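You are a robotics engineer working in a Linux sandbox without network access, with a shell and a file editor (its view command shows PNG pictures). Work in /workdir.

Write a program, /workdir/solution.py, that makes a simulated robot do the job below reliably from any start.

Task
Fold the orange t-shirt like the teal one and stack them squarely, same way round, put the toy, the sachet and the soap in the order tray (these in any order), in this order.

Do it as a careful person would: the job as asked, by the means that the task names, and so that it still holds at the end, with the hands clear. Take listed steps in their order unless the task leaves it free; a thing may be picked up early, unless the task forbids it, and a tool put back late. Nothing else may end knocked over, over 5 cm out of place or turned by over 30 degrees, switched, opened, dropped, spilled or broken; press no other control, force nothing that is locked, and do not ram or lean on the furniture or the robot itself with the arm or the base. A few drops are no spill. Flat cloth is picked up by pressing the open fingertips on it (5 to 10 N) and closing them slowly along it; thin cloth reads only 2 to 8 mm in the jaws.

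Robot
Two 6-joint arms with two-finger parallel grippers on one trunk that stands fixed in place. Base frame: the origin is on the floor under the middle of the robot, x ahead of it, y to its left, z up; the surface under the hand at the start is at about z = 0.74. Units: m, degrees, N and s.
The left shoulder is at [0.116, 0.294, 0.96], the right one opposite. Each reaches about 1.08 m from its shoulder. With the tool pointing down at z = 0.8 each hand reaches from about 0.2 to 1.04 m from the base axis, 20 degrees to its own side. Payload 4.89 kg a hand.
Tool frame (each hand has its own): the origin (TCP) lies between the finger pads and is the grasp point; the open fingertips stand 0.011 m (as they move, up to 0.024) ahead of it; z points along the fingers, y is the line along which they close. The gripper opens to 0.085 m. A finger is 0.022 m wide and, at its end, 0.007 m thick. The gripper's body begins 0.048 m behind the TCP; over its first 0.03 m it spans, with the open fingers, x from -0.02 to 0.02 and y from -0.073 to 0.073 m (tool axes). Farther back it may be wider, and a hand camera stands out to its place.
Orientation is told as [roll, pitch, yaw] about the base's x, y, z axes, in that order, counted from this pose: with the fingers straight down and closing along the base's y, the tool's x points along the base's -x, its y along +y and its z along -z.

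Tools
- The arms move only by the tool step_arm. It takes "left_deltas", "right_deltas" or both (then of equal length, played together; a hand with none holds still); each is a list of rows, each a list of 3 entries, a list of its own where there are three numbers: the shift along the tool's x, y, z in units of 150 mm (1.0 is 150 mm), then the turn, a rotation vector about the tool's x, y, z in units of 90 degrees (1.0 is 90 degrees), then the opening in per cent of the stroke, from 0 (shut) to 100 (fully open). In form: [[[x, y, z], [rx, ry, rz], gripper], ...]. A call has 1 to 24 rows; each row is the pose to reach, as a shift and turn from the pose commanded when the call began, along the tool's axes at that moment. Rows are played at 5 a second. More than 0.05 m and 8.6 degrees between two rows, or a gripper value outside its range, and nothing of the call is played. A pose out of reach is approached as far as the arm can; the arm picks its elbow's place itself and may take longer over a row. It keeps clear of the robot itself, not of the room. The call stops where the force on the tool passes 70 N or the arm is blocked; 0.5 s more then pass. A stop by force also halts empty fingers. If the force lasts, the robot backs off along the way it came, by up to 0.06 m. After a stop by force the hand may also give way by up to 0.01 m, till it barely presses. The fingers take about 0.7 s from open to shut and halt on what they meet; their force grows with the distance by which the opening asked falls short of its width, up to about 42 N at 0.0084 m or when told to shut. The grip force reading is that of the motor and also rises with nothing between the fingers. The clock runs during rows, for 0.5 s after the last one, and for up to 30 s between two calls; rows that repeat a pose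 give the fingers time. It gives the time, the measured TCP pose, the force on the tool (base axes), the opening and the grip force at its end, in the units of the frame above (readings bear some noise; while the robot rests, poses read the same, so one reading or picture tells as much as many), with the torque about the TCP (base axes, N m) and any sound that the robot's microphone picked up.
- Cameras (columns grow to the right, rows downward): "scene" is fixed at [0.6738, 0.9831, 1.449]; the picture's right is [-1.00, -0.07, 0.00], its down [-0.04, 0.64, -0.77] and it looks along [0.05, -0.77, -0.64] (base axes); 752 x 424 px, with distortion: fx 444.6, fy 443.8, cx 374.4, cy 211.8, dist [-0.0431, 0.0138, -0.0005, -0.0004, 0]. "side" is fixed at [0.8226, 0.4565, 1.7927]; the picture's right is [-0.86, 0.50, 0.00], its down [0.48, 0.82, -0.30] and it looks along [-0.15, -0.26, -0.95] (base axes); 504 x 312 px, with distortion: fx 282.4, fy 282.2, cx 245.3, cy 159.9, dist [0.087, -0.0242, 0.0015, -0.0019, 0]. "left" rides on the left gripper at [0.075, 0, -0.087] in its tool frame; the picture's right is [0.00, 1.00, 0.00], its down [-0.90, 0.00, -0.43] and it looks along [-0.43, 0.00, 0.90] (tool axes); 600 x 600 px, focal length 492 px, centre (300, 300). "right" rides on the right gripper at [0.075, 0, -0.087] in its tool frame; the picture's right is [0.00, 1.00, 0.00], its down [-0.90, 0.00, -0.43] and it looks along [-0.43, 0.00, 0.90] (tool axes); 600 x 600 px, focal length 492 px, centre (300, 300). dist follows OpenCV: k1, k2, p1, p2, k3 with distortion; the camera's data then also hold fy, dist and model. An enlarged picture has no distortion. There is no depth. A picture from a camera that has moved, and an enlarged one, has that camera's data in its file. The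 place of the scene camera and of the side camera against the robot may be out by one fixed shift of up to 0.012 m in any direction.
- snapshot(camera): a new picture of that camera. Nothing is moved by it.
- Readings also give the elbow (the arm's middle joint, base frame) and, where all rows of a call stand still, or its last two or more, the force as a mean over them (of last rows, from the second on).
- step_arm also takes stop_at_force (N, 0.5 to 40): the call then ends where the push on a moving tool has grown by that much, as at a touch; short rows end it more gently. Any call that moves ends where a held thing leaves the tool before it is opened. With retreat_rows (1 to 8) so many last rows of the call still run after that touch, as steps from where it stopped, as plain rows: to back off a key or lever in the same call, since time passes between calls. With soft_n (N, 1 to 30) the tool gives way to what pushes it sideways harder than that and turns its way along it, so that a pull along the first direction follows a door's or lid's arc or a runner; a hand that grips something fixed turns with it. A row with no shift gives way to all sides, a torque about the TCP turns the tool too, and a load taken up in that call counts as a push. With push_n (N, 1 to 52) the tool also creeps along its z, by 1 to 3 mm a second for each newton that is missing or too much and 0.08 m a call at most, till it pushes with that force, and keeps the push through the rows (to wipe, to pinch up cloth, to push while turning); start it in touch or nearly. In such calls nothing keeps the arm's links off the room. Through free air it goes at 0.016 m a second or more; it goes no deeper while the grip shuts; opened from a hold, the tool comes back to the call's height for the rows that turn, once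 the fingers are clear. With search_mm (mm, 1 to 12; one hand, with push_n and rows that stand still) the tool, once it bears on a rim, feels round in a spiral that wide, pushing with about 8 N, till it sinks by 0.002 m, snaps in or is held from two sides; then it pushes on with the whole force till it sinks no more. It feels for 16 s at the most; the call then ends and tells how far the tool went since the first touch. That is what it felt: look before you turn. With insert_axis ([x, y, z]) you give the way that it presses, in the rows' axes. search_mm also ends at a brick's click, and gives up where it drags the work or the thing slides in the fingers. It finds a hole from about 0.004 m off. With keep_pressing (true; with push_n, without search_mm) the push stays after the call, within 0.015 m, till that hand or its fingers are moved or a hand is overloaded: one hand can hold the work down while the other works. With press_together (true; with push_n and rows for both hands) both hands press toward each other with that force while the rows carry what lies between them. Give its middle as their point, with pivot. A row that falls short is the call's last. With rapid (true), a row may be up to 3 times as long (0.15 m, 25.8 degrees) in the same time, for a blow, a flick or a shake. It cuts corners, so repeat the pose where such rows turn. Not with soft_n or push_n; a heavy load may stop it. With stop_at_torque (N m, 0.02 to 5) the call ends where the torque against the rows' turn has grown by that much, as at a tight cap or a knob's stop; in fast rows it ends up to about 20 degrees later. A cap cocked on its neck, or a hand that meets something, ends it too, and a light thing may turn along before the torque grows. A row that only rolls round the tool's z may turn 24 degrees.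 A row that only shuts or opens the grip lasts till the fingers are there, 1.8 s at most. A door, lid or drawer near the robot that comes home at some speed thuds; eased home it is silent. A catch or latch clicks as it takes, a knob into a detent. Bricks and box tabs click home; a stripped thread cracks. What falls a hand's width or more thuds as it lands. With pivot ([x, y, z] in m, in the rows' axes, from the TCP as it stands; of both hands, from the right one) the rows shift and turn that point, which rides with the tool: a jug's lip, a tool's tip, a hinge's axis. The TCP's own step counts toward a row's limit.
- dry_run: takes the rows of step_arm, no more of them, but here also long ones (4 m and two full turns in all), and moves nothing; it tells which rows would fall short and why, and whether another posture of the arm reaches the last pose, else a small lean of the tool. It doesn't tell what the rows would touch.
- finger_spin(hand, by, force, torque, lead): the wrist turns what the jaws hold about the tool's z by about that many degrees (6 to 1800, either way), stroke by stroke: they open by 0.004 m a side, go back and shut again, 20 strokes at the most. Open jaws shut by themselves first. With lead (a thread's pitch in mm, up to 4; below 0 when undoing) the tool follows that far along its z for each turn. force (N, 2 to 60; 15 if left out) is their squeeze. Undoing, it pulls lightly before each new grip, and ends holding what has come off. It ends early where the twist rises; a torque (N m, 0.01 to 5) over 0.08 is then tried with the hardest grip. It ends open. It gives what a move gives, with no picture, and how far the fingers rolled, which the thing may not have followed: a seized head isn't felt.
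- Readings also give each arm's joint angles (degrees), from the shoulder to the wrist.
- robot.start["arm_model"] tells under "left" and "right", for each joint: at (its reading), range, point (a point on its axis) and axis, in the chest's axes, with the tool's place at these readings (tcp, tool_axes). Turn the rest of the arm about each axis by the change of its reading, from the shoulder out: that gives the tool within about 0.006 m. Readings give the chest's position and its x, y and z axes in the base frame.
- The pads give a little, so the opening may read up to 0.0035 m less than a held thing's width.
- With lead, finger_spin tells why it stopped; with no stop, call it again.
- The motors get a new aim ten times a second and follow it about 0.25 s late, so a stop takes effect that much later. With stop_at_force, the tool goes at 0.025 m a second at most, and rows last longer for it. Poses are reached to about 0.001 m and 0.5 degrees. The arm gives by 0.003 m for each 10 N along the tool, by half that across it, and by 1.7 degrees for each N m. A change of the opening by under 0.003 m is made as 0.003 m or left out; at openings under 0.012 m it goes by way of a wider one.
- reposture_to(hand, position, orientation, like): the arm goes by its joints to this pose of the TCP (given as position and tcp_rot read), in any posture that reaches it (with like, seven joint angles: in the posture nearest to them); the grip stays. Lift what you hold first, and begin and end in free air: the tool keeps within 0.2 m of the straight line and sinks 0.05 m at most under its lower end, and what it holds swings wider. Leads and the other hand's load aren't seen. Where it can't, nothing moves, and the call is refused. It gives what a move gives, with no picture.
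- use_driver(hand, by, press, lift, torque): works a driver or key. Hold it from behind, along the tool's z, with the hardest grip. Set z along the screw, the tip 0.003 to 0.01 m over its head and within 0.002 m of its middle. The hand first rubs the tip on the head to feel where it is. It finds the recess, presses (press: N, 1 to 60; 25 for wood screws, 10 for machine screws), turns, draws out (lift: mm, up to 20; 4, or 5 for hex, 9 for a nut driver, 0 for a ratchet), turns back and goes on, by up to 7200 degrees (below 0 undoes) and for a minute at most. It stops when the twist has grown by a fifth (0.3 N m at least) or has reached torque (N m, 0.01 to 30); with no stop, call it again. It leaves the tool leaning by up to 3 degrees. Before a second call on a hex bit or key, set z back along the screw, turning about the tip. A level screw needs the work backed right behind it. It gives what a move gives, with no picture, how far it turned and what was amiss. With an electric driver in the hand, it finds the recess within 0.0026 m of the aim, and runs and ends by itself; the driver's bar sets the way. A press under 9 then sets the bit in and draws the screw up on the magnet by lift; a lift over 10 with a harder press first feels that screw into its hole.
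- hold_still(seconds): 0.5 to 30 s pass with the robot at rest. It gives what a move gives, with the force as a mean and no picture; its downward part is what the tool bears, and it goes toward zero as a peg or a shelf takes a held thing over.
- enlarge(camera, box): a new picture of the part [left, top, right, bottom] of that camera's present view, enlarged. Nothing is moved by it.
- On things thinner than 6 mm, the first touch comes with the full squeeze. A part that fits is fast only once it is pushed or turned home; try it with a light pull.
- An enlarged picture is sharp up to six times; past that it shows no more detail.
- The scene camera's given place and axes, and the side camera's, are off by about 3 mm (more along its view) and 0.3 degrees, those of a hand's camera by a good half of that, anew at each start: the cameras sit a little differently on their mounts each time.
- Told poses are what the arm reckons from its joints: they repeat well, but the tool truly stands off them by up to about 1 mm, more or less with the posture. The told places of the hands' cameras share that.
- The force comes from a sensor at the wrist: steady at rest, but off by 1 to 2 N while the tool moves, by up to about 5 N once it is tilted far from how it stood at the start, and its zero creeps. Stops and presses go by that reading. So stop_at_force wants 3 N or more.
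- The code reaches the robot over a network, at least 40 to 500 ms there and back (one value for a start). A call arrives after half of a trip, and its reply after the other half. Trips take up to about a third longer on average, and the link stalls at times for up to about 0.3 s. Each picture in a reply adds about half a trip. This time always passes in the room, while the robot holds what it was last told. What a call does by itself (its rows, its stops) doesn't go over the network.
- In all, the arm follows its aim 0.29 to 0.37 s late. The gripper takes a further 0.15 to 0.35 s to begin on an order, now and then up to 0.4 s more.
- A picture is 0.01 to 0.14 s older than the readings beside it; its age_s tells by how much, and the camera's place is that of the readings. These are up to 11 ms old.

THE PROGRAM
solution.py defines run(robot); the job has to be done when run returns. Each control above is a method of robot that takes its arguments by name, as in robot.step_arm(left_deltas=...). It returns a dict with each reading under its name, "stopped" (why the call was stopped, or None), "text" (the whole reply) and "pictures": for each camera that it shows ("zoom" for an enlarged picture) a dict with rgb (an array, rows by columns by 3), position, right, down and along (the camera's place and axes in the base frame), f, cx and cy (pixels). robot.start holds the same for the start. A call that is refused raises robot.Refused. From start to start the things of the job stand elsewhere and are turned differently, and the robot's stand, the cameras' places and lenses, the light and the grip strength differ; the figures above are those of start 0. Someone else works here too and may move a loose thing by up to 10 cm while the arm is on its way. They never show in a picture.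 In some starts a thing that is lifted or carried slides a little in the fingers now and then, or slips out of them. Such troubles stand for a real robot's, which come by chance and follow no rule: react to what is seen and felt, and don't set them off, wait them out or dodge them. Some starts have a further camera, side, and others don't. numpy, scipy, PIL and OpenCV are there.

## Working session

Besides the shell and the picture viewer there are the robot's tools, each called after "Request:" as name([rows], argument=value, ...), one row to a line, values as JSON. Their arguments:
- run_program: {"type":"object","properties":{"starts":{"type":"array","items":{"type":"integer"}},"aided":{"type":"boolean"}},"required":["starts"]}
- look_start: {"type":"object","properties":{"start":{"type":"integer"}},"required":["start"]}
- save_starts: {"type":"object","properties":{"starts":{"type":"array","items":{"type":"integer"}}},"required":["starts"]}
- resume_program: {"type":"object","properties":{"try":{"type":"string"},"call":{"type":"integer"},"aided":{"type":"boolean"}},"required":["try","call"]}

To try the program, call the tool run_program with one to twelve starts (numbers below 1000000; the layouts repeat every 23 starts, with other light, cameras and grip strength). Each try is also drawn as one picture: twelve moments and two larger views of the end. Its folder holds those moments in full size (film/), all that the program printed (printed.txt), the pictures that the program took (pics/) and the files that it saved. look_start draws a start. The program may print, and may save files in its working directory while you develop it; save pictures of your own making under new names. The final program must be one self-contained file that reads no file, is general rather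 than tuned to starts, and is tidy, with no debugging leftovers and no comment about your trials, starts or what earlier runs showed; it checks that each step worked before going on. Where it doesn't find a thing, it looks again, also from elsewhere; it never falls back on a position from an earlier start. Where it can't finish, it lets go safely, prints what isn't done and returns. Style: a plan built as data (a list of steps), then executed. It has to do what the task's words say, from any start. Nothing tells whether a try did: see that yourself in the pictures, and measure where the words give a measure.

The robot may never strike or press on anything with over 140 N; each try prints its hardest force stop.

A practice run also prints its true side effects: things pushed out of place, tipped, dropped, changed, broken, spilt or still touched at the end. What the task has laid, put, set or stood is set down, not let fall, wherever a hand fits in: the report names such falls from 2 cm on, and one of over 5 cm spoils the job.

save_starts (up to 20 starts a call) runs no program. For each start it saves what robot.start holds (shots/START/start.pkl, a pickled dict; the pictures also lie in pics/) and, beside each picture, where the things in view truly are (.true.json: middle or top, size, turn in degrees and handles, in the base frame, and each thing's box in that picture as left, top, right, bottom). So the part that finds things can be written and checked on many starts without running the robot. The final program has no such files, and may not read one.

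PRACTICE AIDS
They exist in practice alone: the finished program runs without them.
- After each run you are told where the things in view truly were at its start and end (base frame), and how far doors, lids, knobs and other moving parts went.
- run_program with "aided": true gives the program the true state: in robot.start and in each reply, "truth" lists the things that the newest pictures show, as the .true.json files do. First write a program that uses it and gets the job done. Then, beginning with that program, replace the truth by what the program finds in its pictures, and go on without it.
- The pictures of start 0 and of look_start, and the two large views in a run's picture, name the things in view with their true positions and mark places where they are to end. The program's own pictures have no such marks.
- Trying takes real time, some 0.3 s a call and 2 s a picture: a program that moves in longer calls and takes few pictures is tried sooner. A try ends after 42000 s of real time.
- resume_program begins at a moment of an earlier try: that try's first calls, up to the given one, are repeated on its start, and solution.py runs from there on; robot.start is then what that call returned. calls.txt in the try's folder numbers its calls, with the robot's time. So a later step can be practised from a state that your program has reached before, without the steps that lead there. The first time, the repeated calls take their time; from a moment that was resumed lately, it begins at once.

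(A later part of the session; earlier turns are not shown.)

```bash
cd /workdir; cat src/b_cloth.py src/c_hands.py
```

```text
# ---------------------------------------------------------------- cloth in pictures

class Tip:
    """A pointed corner of the cloth's outline."""

    def __init__(self, point, out, angle, quality, index):
        self.point, self.out, self.angle, self.quality, self.index = point, out, angle, quality, index


class Cloth:
    """The shirt as one picture shows it, drawn on a level raster."""

    STEP = 0.002

    def __init__(self, picture, grid, z):
        self.grid = grid
        self.rgb, self.seen = grid.view(picture, z)
        share, _ = grid.view(picture, z, coloured(picture["rgb"], "orange").astype(np.float32))
        self.plain = largest(morph(share > 0.5, cv2.MORPH_OPEN, 0.002 / grid.cell))
        self.mask = ndimage.binary_fill_holes(morph(self.plain, cv2.MORPH_CLOSE, 0.002 / grid.cell))
        self.area = self.mask.sum() * grid.cell ** 2
        self.rim = self.even_rim() if self.area > 2e-4 else None

    def even_rim(self):
        """The outline, counter-clockwise and evenly spaced."""
        rim = ndimage.gaussian_filter1d(outline(self.grid, self.mask), 1.5, axis=0, mode="wrap")
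        if cv2.contourArea(rim.astype(np.float32), oriented=True) < 0:
            rim = rim[::-1]
        rim = np.vstack([rim, rim[:1]])
        run = np.concatenate([[0], np.cumsum(np.linalg.norm(np.diff(rim, axis=0), axis=1))])
        return np.stack([np.interp(np.arange(0, run[-1], self.STEP), run, c) for c in rim.T], 1)

    def creases(self):
        """How steeply the shading changes, per centimetre, inside the cloth."""
        inside = morph(self.plain, cv2.MORPH_ERODE, 0.003 / self.grid.cell).astype(np.float32)
        sigma = 0.003 / self.grid.cell
        shade = np.log(self.rgb[..., 0].astype(np.float32) + 8)
        shade = cv2.GaussianBlur(shade * inside, (0, 0), sigma) / (cv2.GaussianBlur(inside, (0, 0), sigma) + 1e-6)
        return np.hypot(*np.gradient(shade)) * 0.01 / self.grid.cell, inside > 0

    def tips(self, arm=10):
        """Corners of the outline; crisp corners of smooth cloth get the best quality."""
        rim, count = self.rim, len(self.rim)
        ahead, behind = np.roll(rim, -arm, 0) - rim, np.roll(rim, arm, 0) - rim
        angle = np.degrees(np.arctan2(ahead[:, 0] * behind[:, 1] - ahead[:, 1] * behind[:, 0],
                                      np.sum(ahead * behind, 1))) % 360
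        steep, inside = self.creases()
        found = []
        for i in np.flatnonzero((angle == ndimage.minimum_filter1d(angle, 2 * arm + 1, mode="wrap")) & (angle < 135)):
            sides = [rim[(i + s * np.arange(2, arm + 1)) % count] for s in (1, -1)]
            ways = [unit(side[-1] - side[0]) for side in sides]
            opening = math.degrees(math.acos(np.clip(ways[0] @ ways[1], -1, 1)))
            out = -unit(unit(ahead[i]) + unit(behind[i]))
            close = rim[(i + np.arange(-3, 4)) % count]
            point = close[np.argmax(close @ out)]
            near = inside & (np.linalg.norm(self.grid.xy - (point - 0.01 * out), axis=2) < 0.022)
            rough = np.sqrt(np.mean(steep[near] ** 2)) if near.any() else 1.0
            quality = np.clip((135 - opening) / 40, 0, 1) * np.clip(1.25 - 4 * rough, 0.15, 1)
            found.append(Tip(point, out, opening, quality, i))
        return found

    def print_area(self):
        """Area of the picture on the shirt's front that shows."""
        holes = morph(self.mask & ~self.plain, cv2.MORPH_OPEN, 0.002 / self.grid.cell)
        return holes.sum() * self.grid.cell ** 2

    def overhang(self, a, b):
        """How far the cloth reaches past the line through two points, on its lesser side."""
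        beyond = (self.rim - a) @ across(unit(b - a))
        return max(0.0, min(beyond.max(), -beyond.min()))

    def follow(self, tip, sense, length):
        """The outline from a tip on, in one sense, for a length."""
        return self.rim[(tip.index + sense * np.arange(int(length / self.STEP) + 1)) % len(self.rim)]

    def between(self, a, b):
        """Sense and length of the shorter way along the outline from one tip to another."""
        steps = (b.index - a.index + len(self.rim) // 2) % len(self.rim) - len(self.rim) // 2
        return (1 if steps > 0 else -1), abs(steps) * self.STEP

    def profile(self, tip, sense, length):
        """Run along, and depth inside, the chord of a stretch of the outline."""
        path = self.follow(tip, sense, length) - tip.point
        along = unit(path[-1])
        return path @ along, path @ across(along) * sense

    def is_flank(self, cuff, hem):
        """Whether the outline runs from a cuff's upper corner along cuff and side seam to the hem's corner."""
        span = np.linalg.norm(hem.point - cuff.point)
        sense, length = self.between(cuff, hem)
        if not 0.30 < span < 0.41 or length > 1.4 * span or self.overhang(cuff.point, hem.point) > 0.03:
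            return False
        run, depth = self.profile(cuff, sense, length)
        sleeve, armpit, body = (run > 0.03) & (run < 0.075), (run > 0.06) & (run < 0.17), run > span - 0.08
        notch = depth[armpit].max()
        return (max(depth[sleeve].min() + 0.02, depth[body].max() + 0.012, depth.max() - 0.004, 0.035) < notch < 0.12
                and depth[run > 0.17].min() > -0.012)

    def is_shoulders(self, cuff, collar):
        """Whether the outline runs from a cuff's upper corner over shoulder and neck to the far collar point."""
        span = np.linalg.norm(collar.point - cuff.point)
        sense, length = self.between(cuff, collar)
        if not 0.26 < span < 0.37 or not 0.30 < length < 0.43:
            return False
        run, depth = self.profile(cuff, sense, 0.18)
        if run[-1] < 0.165 or depth.max() > 0.007:
            return False
        _, bulge = self.profile(cuff, sense, length)
        _, armpit = self.profile(cuff, -sense, 0.24)
        _, neck = self.profile(collar, -sense, 0.115)
        return bulge.min() < -0.02 and armpit[10:85].max() > 0.018 and neck.max() > 0.0075

    def neck(self, toward):
        """The middle between the collar points at the end that faces a direction, or None."""
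        hull = cv2.convexHull(self.rim.astype(np.float32), returnPoints=False)[:, 0]
        hull = np.sort(hull)
        for i, j in zip(hull, np.roll(hull, -1)):
            chord = self.rim[j] - self.rim[i]
            notch = (self.rim[np.arange(i, i + (j - i) % len(self.rim)) % len(self.rim)] - self.rim[i]) @ across(unit(chord))
            if 0.07 < np.linalg.norm(chord) < 0.145 and -across(unit(chord)) @ toward > 0.9 and 0.006 < notch.max() < 0.04:
                return (self.rim[i] + self.rim[j]) / 2
        return None

    def side(self, origin, along, out, start, end):
        """The straight line that best follows one side: a point of it, its direction, and how far the side strays."""
        run, reach = (self.rim - origin) @ along, (self.rim - origin) @ out
        marks = np.arange(start, end, 0.005)
        found = np.array([(t, reach[np.abs(run - t) < 0.004].max()) for t in marks if np.any(np.abs(run - t) < 0.004)])
        if len(found) < max(3, len(marks) // 2):
            raise Trouble("a side of the shirt is not where it should be")
        line = optimize.least_squares(lambda p: p[0] + p[1] * found[:, 0] - found[:, 1],
                                      [np.median(found[:, 1]), 0.0], loss="soft_l1", f_scale=0.002)
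        return origin + line.x[0] * out, unit(along + line.x[1] * out), np.abs(line.fun).max()

    def farthest(self, direction):
        return self.rim[np.argmax(self.rim @ direction)]

    def middle(self):
        return (self.rim.min(0) + self.rim.max(0)) / 2


# ---------------------------------------------------------------- two hands on the cloth

HOVER = 0.085
CLEARANCE = 0.025
SOFT_GRIP = 11.0
UPRIGHT = vec(0.0, 0.0)
LEANS = np.array([UPRIGHT] + [size * way(d) for size in (5, 10, 15, 20, 26, 32, 40, 48, 56, 64, 72) for d in range(0, 360, 20)])


class Options:
    """Ways for one hand to have its fingertips at a place, cheapest first, without those that the arm cannot take."""

    def __init__(self, hand, tips, opening, yaws, leans, costs, rise=0.0):
        axes = tipped(yaws, leans)
        positions = tcp_over(tips, axes, opening)
        posture = Posture(hand, positions, axes, opening)
        good = posture.fits & Posture(hand, positions + rise * UP, axes).reached
        order = [i for i in np.argsort(costs) if good[i]][:120]
        self.yaws, self.leans, self.costs, self.balls = yaws[order], leans[order], costs[order], posture.balls[order]


def choose(options):
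    """For each hand the yaw and lean that cost least and keep the arms clear of each other; None if there are none."""
    if not all(len(own.costs) for own in options.values()):
        return None
    picks = {h: 0 for h in options}
    if len(options) == 2:
        left, right, least = options["left"], options["right"], math.inf
        for i, own in enumerate(left.costs):
            count = np.searchsorted(right.costs, least - own)
            if count == 0:
                break
            clear = np.flatnonzero(gap_between(left.balls[i], right.balls[:count]) > CLEARANCE)
            if len(clear):
                least, picks = own + right.costs[clear[0]], {"left": i, "right": clear[0]}
        if least == math.inf:
            return None
    return {h: (options[h].yaws[i], options[h].leans[i]) for h, i in picks.items()}


class CornerPinch:
    """Takes the cloth a little way in from a corner, with the jaws closing across the corner."""

    JAWS_ACROSS, SKEWS = 0, (0, 15, -15, 30, -30, 45, -45, 60, -60)

    def __init__(self, point, out, inset, opening, tilt=0.0):
        self.point, self.out, self.inset, self.opening, self.height = point, out, inset, opening, 0.0015
        self.yaw, self.lean, self.wish = None, None, -tilt * out

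    def spot(self):
        return self.point - self.inset * self.out

    def grip(self):
        """The point of the cloth that comes to be between the fingertips."""
        return self.spot()

    def pose(self, rise=0.0):
        axes = tipped(self.yaw, self.lean)
        return tcp_over(at(self.spot(), TABLE + self.height + rise), axes, self.opening), axes, self.opening

    def closing(self):
        return [(None, None, 0.0)]

    def options(self, hand, turn):
        """The ways to take the cloth here if the hand is then to turn by so many degrees."""
        tips = at(self.spot(), TABLE + self.height)
        skew, flip, pitch = np.array(list(itertools.product(self.SKEWS, (0, 180), range(-45, 46, 5))), float).T
        ahead = outward(hand, tips) + 9 * SIDE[hand]
        twist = wrap(bearing(self.out) + self.JAWS_ACROSS + flip + skew - ahead)
        facing = np.array([way(yaw) for yaw in ahead + twist])
        leans = self.wish + (pitch - facing @ self.wish)[:, None] * facing
        costs = ((2 * skew / max(self.SKEWS)) ** 2 + np.sum((leans - self.wish) ** 2, 1) / 20 ** 2
                 + (np.maximum(np.abs(twist), np.abs(twist + turn)) / 155) ** 6)
        return Options(hand, tips, self.opening, ahead + twist, leans, costs, HOVER)

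    def rim_near(self, cloth, lane):
        """How far beyond the expected point the rim runs in a lane through it."""
        offsets = np.zeros((0, 2)) if cloth.rim is None else cloth.rim - self.point
        beyond = offsets @ self.out
        close = (np.abs(beyond) < 0.028) & (np.abs(offsets @ across(self.out)) < lane)
        if not close.any():
            raise Trouble("the shirt is not where it was seen")
        return beyond[close].max()

    def adjust(self, cloth):
        """Moves the pinch to where a close picture shows its place."""
        self.rim_near(cloth, 0.02)
        tips = [t.point for t in cloth.tips() if np.linalg.norm(t.point - self.point) < 0.018 and t.out @ self.out > 0.6]
        self.point = min(tips or [self.point], key=lambda point: np.linalg.norm(point - self.point))


class EdgePinch(CornerPinch):
    """Takes a bite of an edge: the inner finger pins the cloth, the outer one gathers it along the table."""

    JAWS_ACROSS, SKEWS = 90, (0, 10, -10, 20, -20)

    def __init__(self, cloth, through, out, bite, thickness, tilt=0.0):
        offsets = cloth.rim - through
        lane = np.abs(offsets @ across(out)) < 0.01
        if not lane.any():
            raise Trouble("an edge of the shirt is not where it should be")
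        gape = bite + 0.007
        opening = 100 * gape / math.cos(math.radians(tilt)) / STROKE
        super().__init__(through + (offsets[lane] @ out).max() * out, out, bite - gape / 2, opening, tilt)
        self.bite, self.thickness, self.height = bite, thickness, 0.0

    def grip(self):
        return self.point - (self.bite - 0.003) * self.out

    def closing(self):
        axes, route = tipped(self.yaw, self.lean), [(None, None, None)]
        for part in (0.2, 0.4, 0.6, 0.8, 1.0):
            tips = at(self.spot() + part * (self.grip() - self.spot()), TABLE + self.height + part ** 3 * self.thickness / 2)
            route.append((tcp_over(tips, axes, (1 - part) * self.opening), axes, (1 - part) * self.opening))
        return route + [(None, None, 0.0)]

    def adjust(self, cloth):
        self.point = self.point + self.rim_near(cloth, 0.01) * self.out


def lag(height):
    """How far the cloth on the table is drawn toward a hand that lifts its edge so high."""
    return max(height - 0.03, 0.3 * height)


def plan_pinches(pinches, turns=None):
    """Gives both pinches a yaw and a lean that the arms reach without meeting; returns whether there are any."""
    chosen = choose({h: pinches[h].options(h, turns[h] if turns else 0.0) for h in HANDS})
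    for h in chosen or ():
        pinches[h].yaw, pinches[h].lean = chosen[h]
    return chosen is not None


def heading_of(places):
    """Bearing from the right hand's place to the left hand's."""
    return 90 + wrap(bearing(places["left"] - places["right"]) - 90)


def spots_of(pinches):
    return {h: pinches[h].spot() for h in HANDS}


def bar(centre, height, heading, span):
    """Fingertip places at the two ends of a level line."""
    return {h: at(centre + SIDE[h] * span / 2 * way(heading), TABLE + height) for h in HANDS}


def holding(tips, yaws, wishes, before):
    """Yaws and leans for shut hands at these places: as wished and as before, as far as reach and clearance allow."""
    options = {}
    for h in tips:
        ahead = outward(h, tips[h]) + 9 * SIDE[h]
        yaw = ahead + np.clip(yaws[h] - ahead, -155, 155)
        leans = np.vstack([wishes[h], before[h], LEANS])
        costs = np.sum((leans - wishes[h]) ** 2 + 0.5 * (leans - before[h]) ** 2, 1)
        options[h] = Options(h, tips[h], 0.0, np.full(len(leans), yaw), leans, costs)
    chosen = choose(options)
    if chosen is None:
        raise Trouble("the arms cannot carry the shirt there")
    return chosen


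def shut_at(tips, yaw, lean):
    axes = tipped(yaw, lean)
    return tcp_over(tips, axes, 0.0), axes, 0.0


def holders(arms):
    """The hands that are shut on cloth."""
    return [h for h in HANDS if arms.opening[h] < 1 and arms.width[h] > 0.001]


class Hold:
    """Both hands with the cloth in them."""

    def __init__(self, arms, pinches):
        self.arms, self.pinches = arms, pinches
        self.grips = {h: pinches[h].grip() for h in HANDS}
        self.yaws, self.leans, self.wishes = ({h: getattr(pinches[h], key) for h in HANDS} for key in ("yaw", "lean", "wish"))

    def tips(self):
        return {h: self.arms.position[h] + tips_ahead(0.0) * self.arms.axes[h][:, 2] for h in HANDS}

    def carry(self, *stations, turns=None, lean=None, **options):
        """Moves the fingertips through the stations, turning and leaning evenly, and checks that both still hold."""
        routes, first = {h: [] for h in HANDS}, dict(self.wishes)
        for k, tips in enumerate(stations, 1):
            for h in HANDS:
                self.yaws[h] += turns[h] / len(stations) if turns else 0.0
                self.wishes[h] = first[h] if lean is None else first[h] + (lean - first[h]) * k / len(stations)
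            for h, (yaw, own) in holding(tips, self.yaws, self.wishes, self.leans).items():
                self.leans[h] = own
                routes[h].append(shut_at(tips[h], yaw, own))
        why = self.arms.move(routes, **options)
        if why and "stop_at_force" not in options:
            raise Trouble("the hands were stopped (%s)" % why)
        if holders(self.arms) != list(HANDS):
            raise Trouble("the shirt slipped out of a hand")

    def swing_to(self, tips, turns, **options):
        """Brings the fingertips to these places by shifting and turning the line between them."""
        start, end = (np.append(sum(ends.values()) / 2, (heading_of(ends), np.linalg.norm((ends["left"] - ends["right"])[:2])))
                      for ends in (self.tips(), tips))
        start[2] = max(start[2], TABLE + 0.08)
        slope = (tips["left"][2] - tips["right"][2]) / 2
        stations = []
        for part in np.linspace(0.0, 1.0, 6):
            x, y, z, heading, span = start + part * (end - start)
            stations.append({h: place + part * slope * SIDE[h] * UP for h, place in bar(vec(x, y), z - TABLE, heading, span).items()})
        self.carry(*stations, turns=turns, lean=UPRIGHT, **options)

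    def let_go(self, sweep=UPRIGHT):
        """Opens the hands and draws them back, first along the cloth by a sweep."""
        arms = self.arms
        arms.move({h: [(None, None, max(42.0, self.pinches[h].opening))] for h in HANDS})
        swept = {h: arms.position[h] + at(sweep, 0.004) for h in HANDS}
        arms.move({h: [(swept[h], None, None, 2)] * int(sweep.any()) + [(swept[h] + 0.045 * UP - 0.04 * arms.axes[h][:, 2],)] for h in HANDS})


def take(arms, pinches, tries=1):
    """Looks at both places once more from close by, then pinches the cloth there."""
    hover = {h: pinches[h].pose(HOVER) for h in HANDS}
    if arms.hurry({h: [(hover[h][0] - 0.05 * hover[h][1][:, 2], *hover[h][1:]), hover[h]] for h in HANDS}):
        raise Trouble("the hands did not get to the shirt")
    empty = HANDS
    for attempt in range(tries):
        if attempt:
            arms.move({h: [(None, None, pinches[h].opening)] for h in empty})
            arms.move({h: [pinches[h].pose(HOVER)] for h in empty})
        for h in empty:
            pinch, was = pinches[h], pinches[h].point
            pinch.adjust(Cloth(arms.picture(h), Grid(pinch.point - 0.06, pinch.point + 0.06, 0.0005), TABLE + 0.004))
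            pinch.height -= 0.001 * attempt
            log("pinch", h, pinch.point, "adjusted", pinch.point - was, "yaw", pinch.yaw, "lean", pinch.lean)
        arms.move({h: [pinches[h].pose(0.04), pinches[h].pose(0.008), pinches[h].pose()] + pinches[h].closing() for h in empty})
        for _ in range(2):
            soft = [h for h in holders(arms) if arms.reply[h + "_grasp_force"] < SOFT_GRIP]
            if soft:
                arms.move({h: [(None, None, 100 * (arms.width[h] + 0.011) / STROKE), (None, None, 0.0)] for h in soft})
        empty = [h for h in HANDS if h not in holders(arms)]
        if not empty:
            return Hold(arms, pinches)
    raise Trouble("the fingers did not catch the cloth")
```

```bash
cd /workdir; cat src/b_boxes.py src/d_eyes.py src/e_open.py
```

```text
# ---------------------------------------------------------------- solid things in pictures

PILE_TOP = TABLE + 0.04

# Length and width of a thing, and the heights over the table between which its colour shows.
SHAPES = {
    "teal": (0.235, 0.210, 0.027, 0.035),
    "tray": (0.150, 0.150, 0.003, 0.035),
    "toy": (0.068, 0.031, 0.008, 0.014),
    "sachet": (0.060, 0.042, 0.004, 0.014),
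    "soap": (0.062, 0.038, 0.002, 0.021),
}


class Box:
    """The rectangle round a footprint."""

    def __init__(self, points):
        centre, size, angle = cv2.minAreaRect(np.asarray(points, np.float32))
        self.centre, self.length, self.width = vec(*centre), max(size), min(size)
        self.yaw = wrap(angle if size[0] >= size[1] else angle + 90, 180)

    def corners(self):
        along, aside = way(self.yaw) * self.length / 2, across(way(self.yaw)) * self.width / 2
        return self.centre + np.array([along + aside, along - aside, -along - aside, -along + aside])

    def misfit(self, name):
        length, width = SHAPES[name][:2]
        return max(abs(self.length / length - 1), abs(self.width / width - 1))


def cast(picture, pixels, z):
    """Where the rays through these pixels of a hand camera meet the plane at height z."""
    x, y = (pixels[:, 0] - picture["cx"]) / picture["f"], (pixels[:, 1] - picture["cy"]) / picture["f"]
    rays = picture["along"] + x[:, None] * picture["right"] + y[:, None] * picture["down"]
    reach = (z - picture["position"][2]) / np.minimum(rays[:, 2], -0.05)
    return (picture["position"] + reach[:, None] * rays)[:, :2].astype(np.float32)


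def find_box(picture, name, tolerance, base=TABLE):
    """The patch of a thing's colour whose footprint comes closest to its size, or None."""
    gap = 0.007 * picture["f"] / (picture["position"][2] - base)
    mask = morph(morph(coloured(picture["rgb"], name), cv2.MORPH_OPEN, 1), cv2.MORPH_CLOSE, gap)
    boxes = []
    for contour in cv2.findContours(mask.astype(np.uint8), cv2.RETR_EXTERNAL, cv2.CHAIN_APPROX_SIMPLE)[0]:
        if cv2.contourArea(contour) > 60:
            pixels = cv2.convexHull(contour)[:, 0] + 0.5
            low, high = (cv2.convexHull(1000 * cast(picture, pixels, base + z)) for z in SHAPES[name][2:])
            area, footprint = cv2.intersectConvexConvex(low, high)
            if area > 0:
                boxes.append(Box(footprint[:, 0] / 1000))
    best = min(boxes, key=lambda box: box.misfit(name), default=None)
    return best if best and best.misfit(name) < tolerance else None


def collar_marks(picture, box, heading):
    """How strongly the seams of a collar show at that end of the teal shirt."""
    grid = Grid(box.centre - 0.15, box.centre + 0.15, 0.001)
    rgb, _ = grid.view(picture, PILE_TOP)
    shade = np.log(rgb.max(2).astype(np.float32) + 8)
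    lines = cv2.GaussianBlur(shade, (0, 0), 5) - cv2.GaussianBlur(shade, (0, 0), 1.5)
    run, aside = (grid.xy - box.centre) @ way(heading), (grid.xy - box.centre) @ across(way(heading))
    patch = morph(coloured(rgb, "teal"), cv2.MORPH_ERODE, 12) & (run > 0.04) & (run < 0.088) & (np.abs(aside) < 0.055)
    return np.sqrt(np.mean(lines[patch] ** 2)) if patch.any() else 0.0


# ---------------------------------------------------------------- looking for things

CAMERA_PLACE = vec(0.075, 0.0, -0.087)
CAMERA_ALONG = unit(vec(-0.43, 0.0, 0.90))
CAMERA_SLANT = 25.5
LOOKOUTS = [(0.75, 0.33), (0.55, 0.40), (0.95, 0.30), (0.75, 0.60), (0.75, 0.05), (0.40, 0.15), (0.95, -0.10)]


def viewing(hand, target, distance, yaw=None):
    """A pose from which the hand's camera sees a point from as steeply above as the arm allows."""
    for slant in np.arange(0.0, 61.0, 5.0):
        axes = tool(outward(hand, target) if yaw is None else yaw, slant - CAMERA_SLANT)
        position = target - axes @ (distance * CAMERA_ALONG + CAMERA_PLACE)
        if reaches(hand, position, axes):
            break
    return position, axes, 100.0


def clear_of_table(arms, hand, height=0.13):
    """A first waypoint straight up, for a hand that stands low."""
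    position = arms.position[hand]
    return [(at(position, TABLE + height),)] if position[2] < TABLE + height - 0.02 else []


def look_at(arms, xy, distance):
    """A picture of a place on the table, taken by the left hand."""
    arms.hurry({"left": clear_of_table(arms, "left") + [viewing("left", at(xy, TABLE), distance)]})
    return arms.picture("left")


def search(arms, name, hint=None):
    """Finds a thing roughly: where it was last seen, or else from one lookout after another."""
    for xy in ([] if hint is None else [hint]) + LOOKOUTS:
        box = find_box(look_at(arms, xy, 0.55), name, 0.45)
        if box:
            return box
    raise Trouble("the %s is nowhere to be seen" % name)


def measure(arms, name, distance, hint=None):
    """Finds a thing and looks at it squarely from close by; returns its footprint and that picture."""
    for _ in range(4):
        hint = search(arms, name).centre if hint is None else hint
        picture = look_at(arms, hint, distance)
        box = find_box(picture, name, 0.45)
        if box and box.misfit(name) < 0.2 and np.linalg.norm(box.centre - hint) < 0.1 * distance:
            return box, picture
        hint = (box or search(arms, name, hint)).centre
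    raise Trouble("the %s cannot be made out clearly" % name)


# ---------------------------------------------------------------- opening the shirt

# The shirt's pattern: how far its points lie from the middle line, and how far from the hem.
LENGTH = 0.465
HEM_HALF, CUFF_HALF = 0.173, 0.264
CUFF_RUN = 0.355
FLANK_SLANT = 14.3
FOLD_HALF = 0.102
LAY_HEADING = -6.0
WORK = Grid((0.15, -0.85), (1.3, 0.35), 0.001)


class Frame:
    """Axes on the table: the run goes along the shirt toward its collar, the reach across it away from the robot."""

    def __init__(self, origin, along, out):
        self.origin, self.along, self.out = origin, along, out

    def place(self, run, reach):
        return self.origin + run * self.along + reach * self.out

    def read(self, points):
        return (points - self.origin) @ self.along, (points - self.origin) @ self.out


def look_at_shirt(job, height=0.003):
    """The whole shirt as the right hand sees it from high up."""
    arms, aim = job.arms, vec(min(job.near + 0.05, 0.62), job.left - 0.28)
    others = [aim + vec(0.0, -0.3), aim + vec(-0.12, 0.15)]
    for _ in range(4):
        position = at(aim, TABLE + 0.59)
        arms.hurry({"right": clear_of_table(arms, "right") + [(position, tool(), 100)],
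                    "left": clear_of_table(arms, "left") + [(vec(job.near + 0.03, job.left + 0.18, 1.08), tool(), 100)]})
        cloth = Cloth(arms.picture("right"), WORK, TABLE + height)
        if cloth.area < 0.008:
            aim = others.pop(0) if others else aim
        elif cloth.area > 0.05 and abs(cloth.middle()[1] - aim[1]) > 0.09 and -0.6 < cloth.middle()[1] < 0.0:
            aim = vec(aim[0], cloth.middle()[1])
        else:
            break
    if cloth.area < 0.008:
        raise Trouble("the orange shirt is nowhere to be seen")
    log("LOOK area", cloth.area, "print", cloth.print_area() * 1e4)
    return cloth


def look_at_heap(job, cloth):
    """A closer look, for a shirt that lies in a heap."""
    tips = at(cloth.middle() - vec(0.02, 0.0), TABLE + 0.29)
    axes = next((axes for axes in (tipped(0.0, lean * way(outward("right", tips))) for lean in np.arange(0.0, 40.0, 2.5))
                 if reaches("right", tips, axes)), None)
    if axes is None:
        return cloth
    job.arms.hurry({"right": [(tips + 0.02 * UP, axes, 100)], "left": [(vec(0.55, 0.42, 1.08),)]})
    closer = Cloth(job.arms.picture("right"), WORK, TABLE + 0.003)
    return closer if closer.area > 0.6 * cloth.area else cloth


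def lay_down_anyhow(job):
    """Lowers whatever the hands hold to the table and lets go."""
    arms = job.arms
    hands = holders(arms)
    if len(hands) == 1:
        free = OTHER[hands[0]]
        arms.hurry({free: [(arms.position[free] + 0.05 * UP, None, 100),
                           (vec(job.near + 0.05, -0.18 + 0.47 * SIDE[free], 1.1), tool())]})
    if hands:
        span = np.linalg.norm((arms.position["left"] - arms.position["right"])[:2]) if len(hands) == 2 else 0.0
        yaws = {h: outward(h, arms.position[h]) + 9 * SIDE[h] - Posture(h, *arms.pose(h)).roll[0] for h in hands}
        upright = {h: UPRIGHT for h in hands}
        route = {h: [(arms.position[h] + 0.05 * UP,)] for h in hands}
        for x, height in ((job.near, 0.42), (min(job.near + 0.38, 0.93), 0.02)):
            tips = bar(vec(x, job.left - 0.28), height, 90, span)
            for h, chosen in holding({h: tips[h] for h in hands}, yaws, upright, upright).items():
                route[h].append(shut_at(tips[h], *chosen))
        arms.move(route, swing=14)
    arms.move({h: [(None, None, max(60.0, arms.opening[h]))] for h in HANDS})
    arms.move({h: [(arms.position[h] + 0.05 * UP,)] for h in HANDS})
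    job.released = []


def just_released(job, *tips):
    return sum(any(np.linalg.norm(tip.point - place) < 0.06 for place in job.released) for tip in tips)


def keeps_face(cloth, left, right):
    """Whether the same face stays up when the cloth is dragged away from the robot by these two points."""
    return (cloth.grid.xy[cloth.mask].mean(0) - right) @ across(left - right) > 0


def front_is_up(cloth):
    """The picture on the front shows unless the cloth lies doubled over it."""
    return cloth.print_area() > 0.5e-4 or cloth.area < 0.125


def flank_holds(job, cloth, tips, hand):
    """Cuff and hem corner of one side, the cuff for the given hand; first those that lay the shirt on its front."""
    def merit(pair):
        cuff, hem = pair
        return cuff.quality + hem.quality + 2 * (keeps_face(cloth, cuff.point, hem.point) != front_is_up(cloth))

    flanks = [(a, b) for a, b in itertools.permutations(tips, 2) if cloth.area > 0.10
              and min(a.quality, b.quality) > 0.15 and just_released(job, a, b) < 2 and cloth.is_flank(a, b)]
    for cuff, hem in sorted(flanks, key=merit, reverse=True):
        yield "drape" if hand == "left" else "flank", {hand: cuff, OTHER[hand]: hem}


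def shoulder_holds(job, cloth, tips, hand):
    """A cuff, for the given hand, and the far collar point."""
    pairs = [(a, b) for a, b in itertools.permutations(tips, 2) if just_released(job, a, b) < 2 and cloth.is_shoulders(a, b)]
    for cuff, collar in sorted(pairs, key=lambda pair: -pair[0].quality - pair[1].quality):
        yield "shoulders", {hand: cuff, OTHER[hand]: collar}


def corner_holds(job, cloth, tips):
    """Any two corners: the crisper, the farther apart and the more on one side of the cloth, the better."""
    def merit(pair):
        a, b = pair
        return (sum(min(t.quality, 0.45) / 0.45 for t in pair) + 5 * min(np.linalg.norm(a.point - b.point), 0.3)
                - 40 * cloth.area * cloth.overhang(a.point, b.point) - (0.0, 0.1, 1.0)[just_released(job, a, b)]
                - abs(wrap(bearing(a.point - b.point) - 90)) / 600 - (a.point[0] + b.point[0]) / 4)

    pairs = [(a, b) for a, b in itertools.permutations(tips, 2) if np.linalg.norm(a.point - b.point) > 0.14]
    for left, right in sorted(pairs, key=merit, reverse=True):
        yield "corners", {"left": left, "right": right}


def choose_hold(job, cloth):
    """The most useful pair of corners that both hands can take, and how far each hand is then to turn."""
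    tips = [tip for tip in cloth.tips() if tip.point[0] > job.edge]
    log("tips", [(np.round(t.point, 3).tolist(), round(t.angle), round(float(t.quality), 2)) for t in tips])
    for kind, corners in itertools.chain(flank_holds(job, cloth, tips, "left"), shoulder_holds(job, cloth, tips, "left"),
                                         shoulder_holds(job, cloth, tips, "right"), flank_holds(job, cloth, tips, "right"),
                                         corner_holds(job, cloth, tips)):
        pinches = {h: CornerPinch(corners[h].point, corners[h].out, 0.015, 40.0) for h in HANDS}
        heading = heading_of(spots_of(pinches))
        if abs(heading - 90) > 120:
            continue
        if kind == "drape":
            slant = -FLANK_SLANT if keeps_face(cloth, corners["left"].point, corners["right"].point) else FLANK_SLANT
            turns = {h: 90 + LAY_HEADING + slant - heading for h in HANDS}
        else:
            turns = {h: 90 - heading if kind == "flank" else wrap(90 * SIDE[h] - bearing(pinches[h].out)) for h in HANDS}
        if plan_pinches(pinches, turns):
            log("HOLD", kind, [p.point.round(3).tolist() for p in pinches.values()], [round(p.yaw) for p in pinches.values()], turns)
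            return kind, pinches, turns
    raise Trouble("no two corners of the shirt can be reached")


def spread(job, hold, turns, kind):
    """Lifts the shirt, draws it taut between the hands and lays it out away from the robot."""
    depth = 0.45 if kind == "shoulders" else 0.42
    y = job.left - (0.25 if kind == "shoulders" else 0.30)
    end = vec(min(job.near + depth - 0.03, 0.97), y)
    start = vec(end[0] - depth - 0.09, y)
    hold.swing_to(bar(start, depth, 90, max(np.linalg.norm(hold.grips["left"] - hold.grips["right"]) - 0.02, 0.2)), turns, swing=14)
    hold.carry(bar(start, depth, 90, 0.6), stop_at_force=3.5)
    span = np.linalg.norm(np.subtract(*hold.tips().values())) - 0.015
    log("taut", span)
    hold.carry(bar(start + vec(0.01, 0.0), depth - 0.02, 90, span), bar((start + end) / 2, depth / 2, 90, span), bar(end, 0.011, 90, span))
    hold.let_go()
    job.released = [tips[:2] for tips in bar(end, 0.0, 90, span).values()]


def drape(job, hold, turns):
    """Lays the shirt out by one side, collar to the left, and brings that side back over it, which makes the first fold."""
    frame = Frame(vec(0.0, 0.0), across(way(LAY_HEADING)), way(LAY_HEADING))
    corners = np.array([frame.place(LENGTH, -0.16), frame.place(0, -FOLD_HALF - HEM_HALF), frame.place(CUFF_RUN, -FOLD_HALF - CUFF_HALF)])
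    frame.origin = vec(job.near - corners[:, 0].min(), job.left - corners[:, 1].max())
    run = {"left": CUFF_RUN - 0.002, "right": 0.008}
    flap = {"left": CUFF_HALF - FOLD_HALF - 0.014, "right": HEM_HALF - FOLD_HALF - 0.011}
    further = {"left": 0.02, "right": -0.008}

    def dragged(height, left_to_drag):
        reach = flap["left"] - lag(height) - left_to_drag
        return {h: at(frame.place(run[h], reach), TABLE + height + flap[h] - flap["left"]) for h in HANDS}

    def folded(part, height):
        return {h: at(frame.place(run[h], -part * (flap[h] + further[h])), TABLE + 0.013 + height * flap[h]) for h in HANDS}

    hold.swing_to(dragged(0.53, 0.16), turns, swing=14)
    hold.carry(dragged(0.40, 0.14), dragged(0.27, 0.07), dragged(0.14, 0.0))
    hold.carry(folded(0.0, 0.8), folded(0.55, 0.52), folded(0.9, 0.18), folded(1.0, 0.0), step=0.035)
    hold.let_go()
    job.released = [tips[:2] for tips in folded(1.0, 0.0).values()]
    job.frame = frame


def open_shirt(job):
    """Takes the shirt by ever better corners till it lies on its front with its far side folded in."""
    cloth = look_at_shirt(job)
    for _ in range(ROUNDS):
        kind, pinches, turns = choose_hold(job, look_at_heap(job, cloth) if cloth.area < 0.055 else cloth)
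        job.frame = None
        try:
            hold = take(job.arms, pinches)
            if kind == "drape":
                drape(job, hold, turns)
            else:
                spread(job, hold, turns, kind)
        except Trouble as trouble:
            log("TROUBLE", trouble)
            lay_down_anyhow(job)
        cloth = job.cloth = look_at_shirt(job)
        if job.frame and lies_ready(job, cloth):
            return
    raise Trouble("the shirt does not come to lie flat")
```

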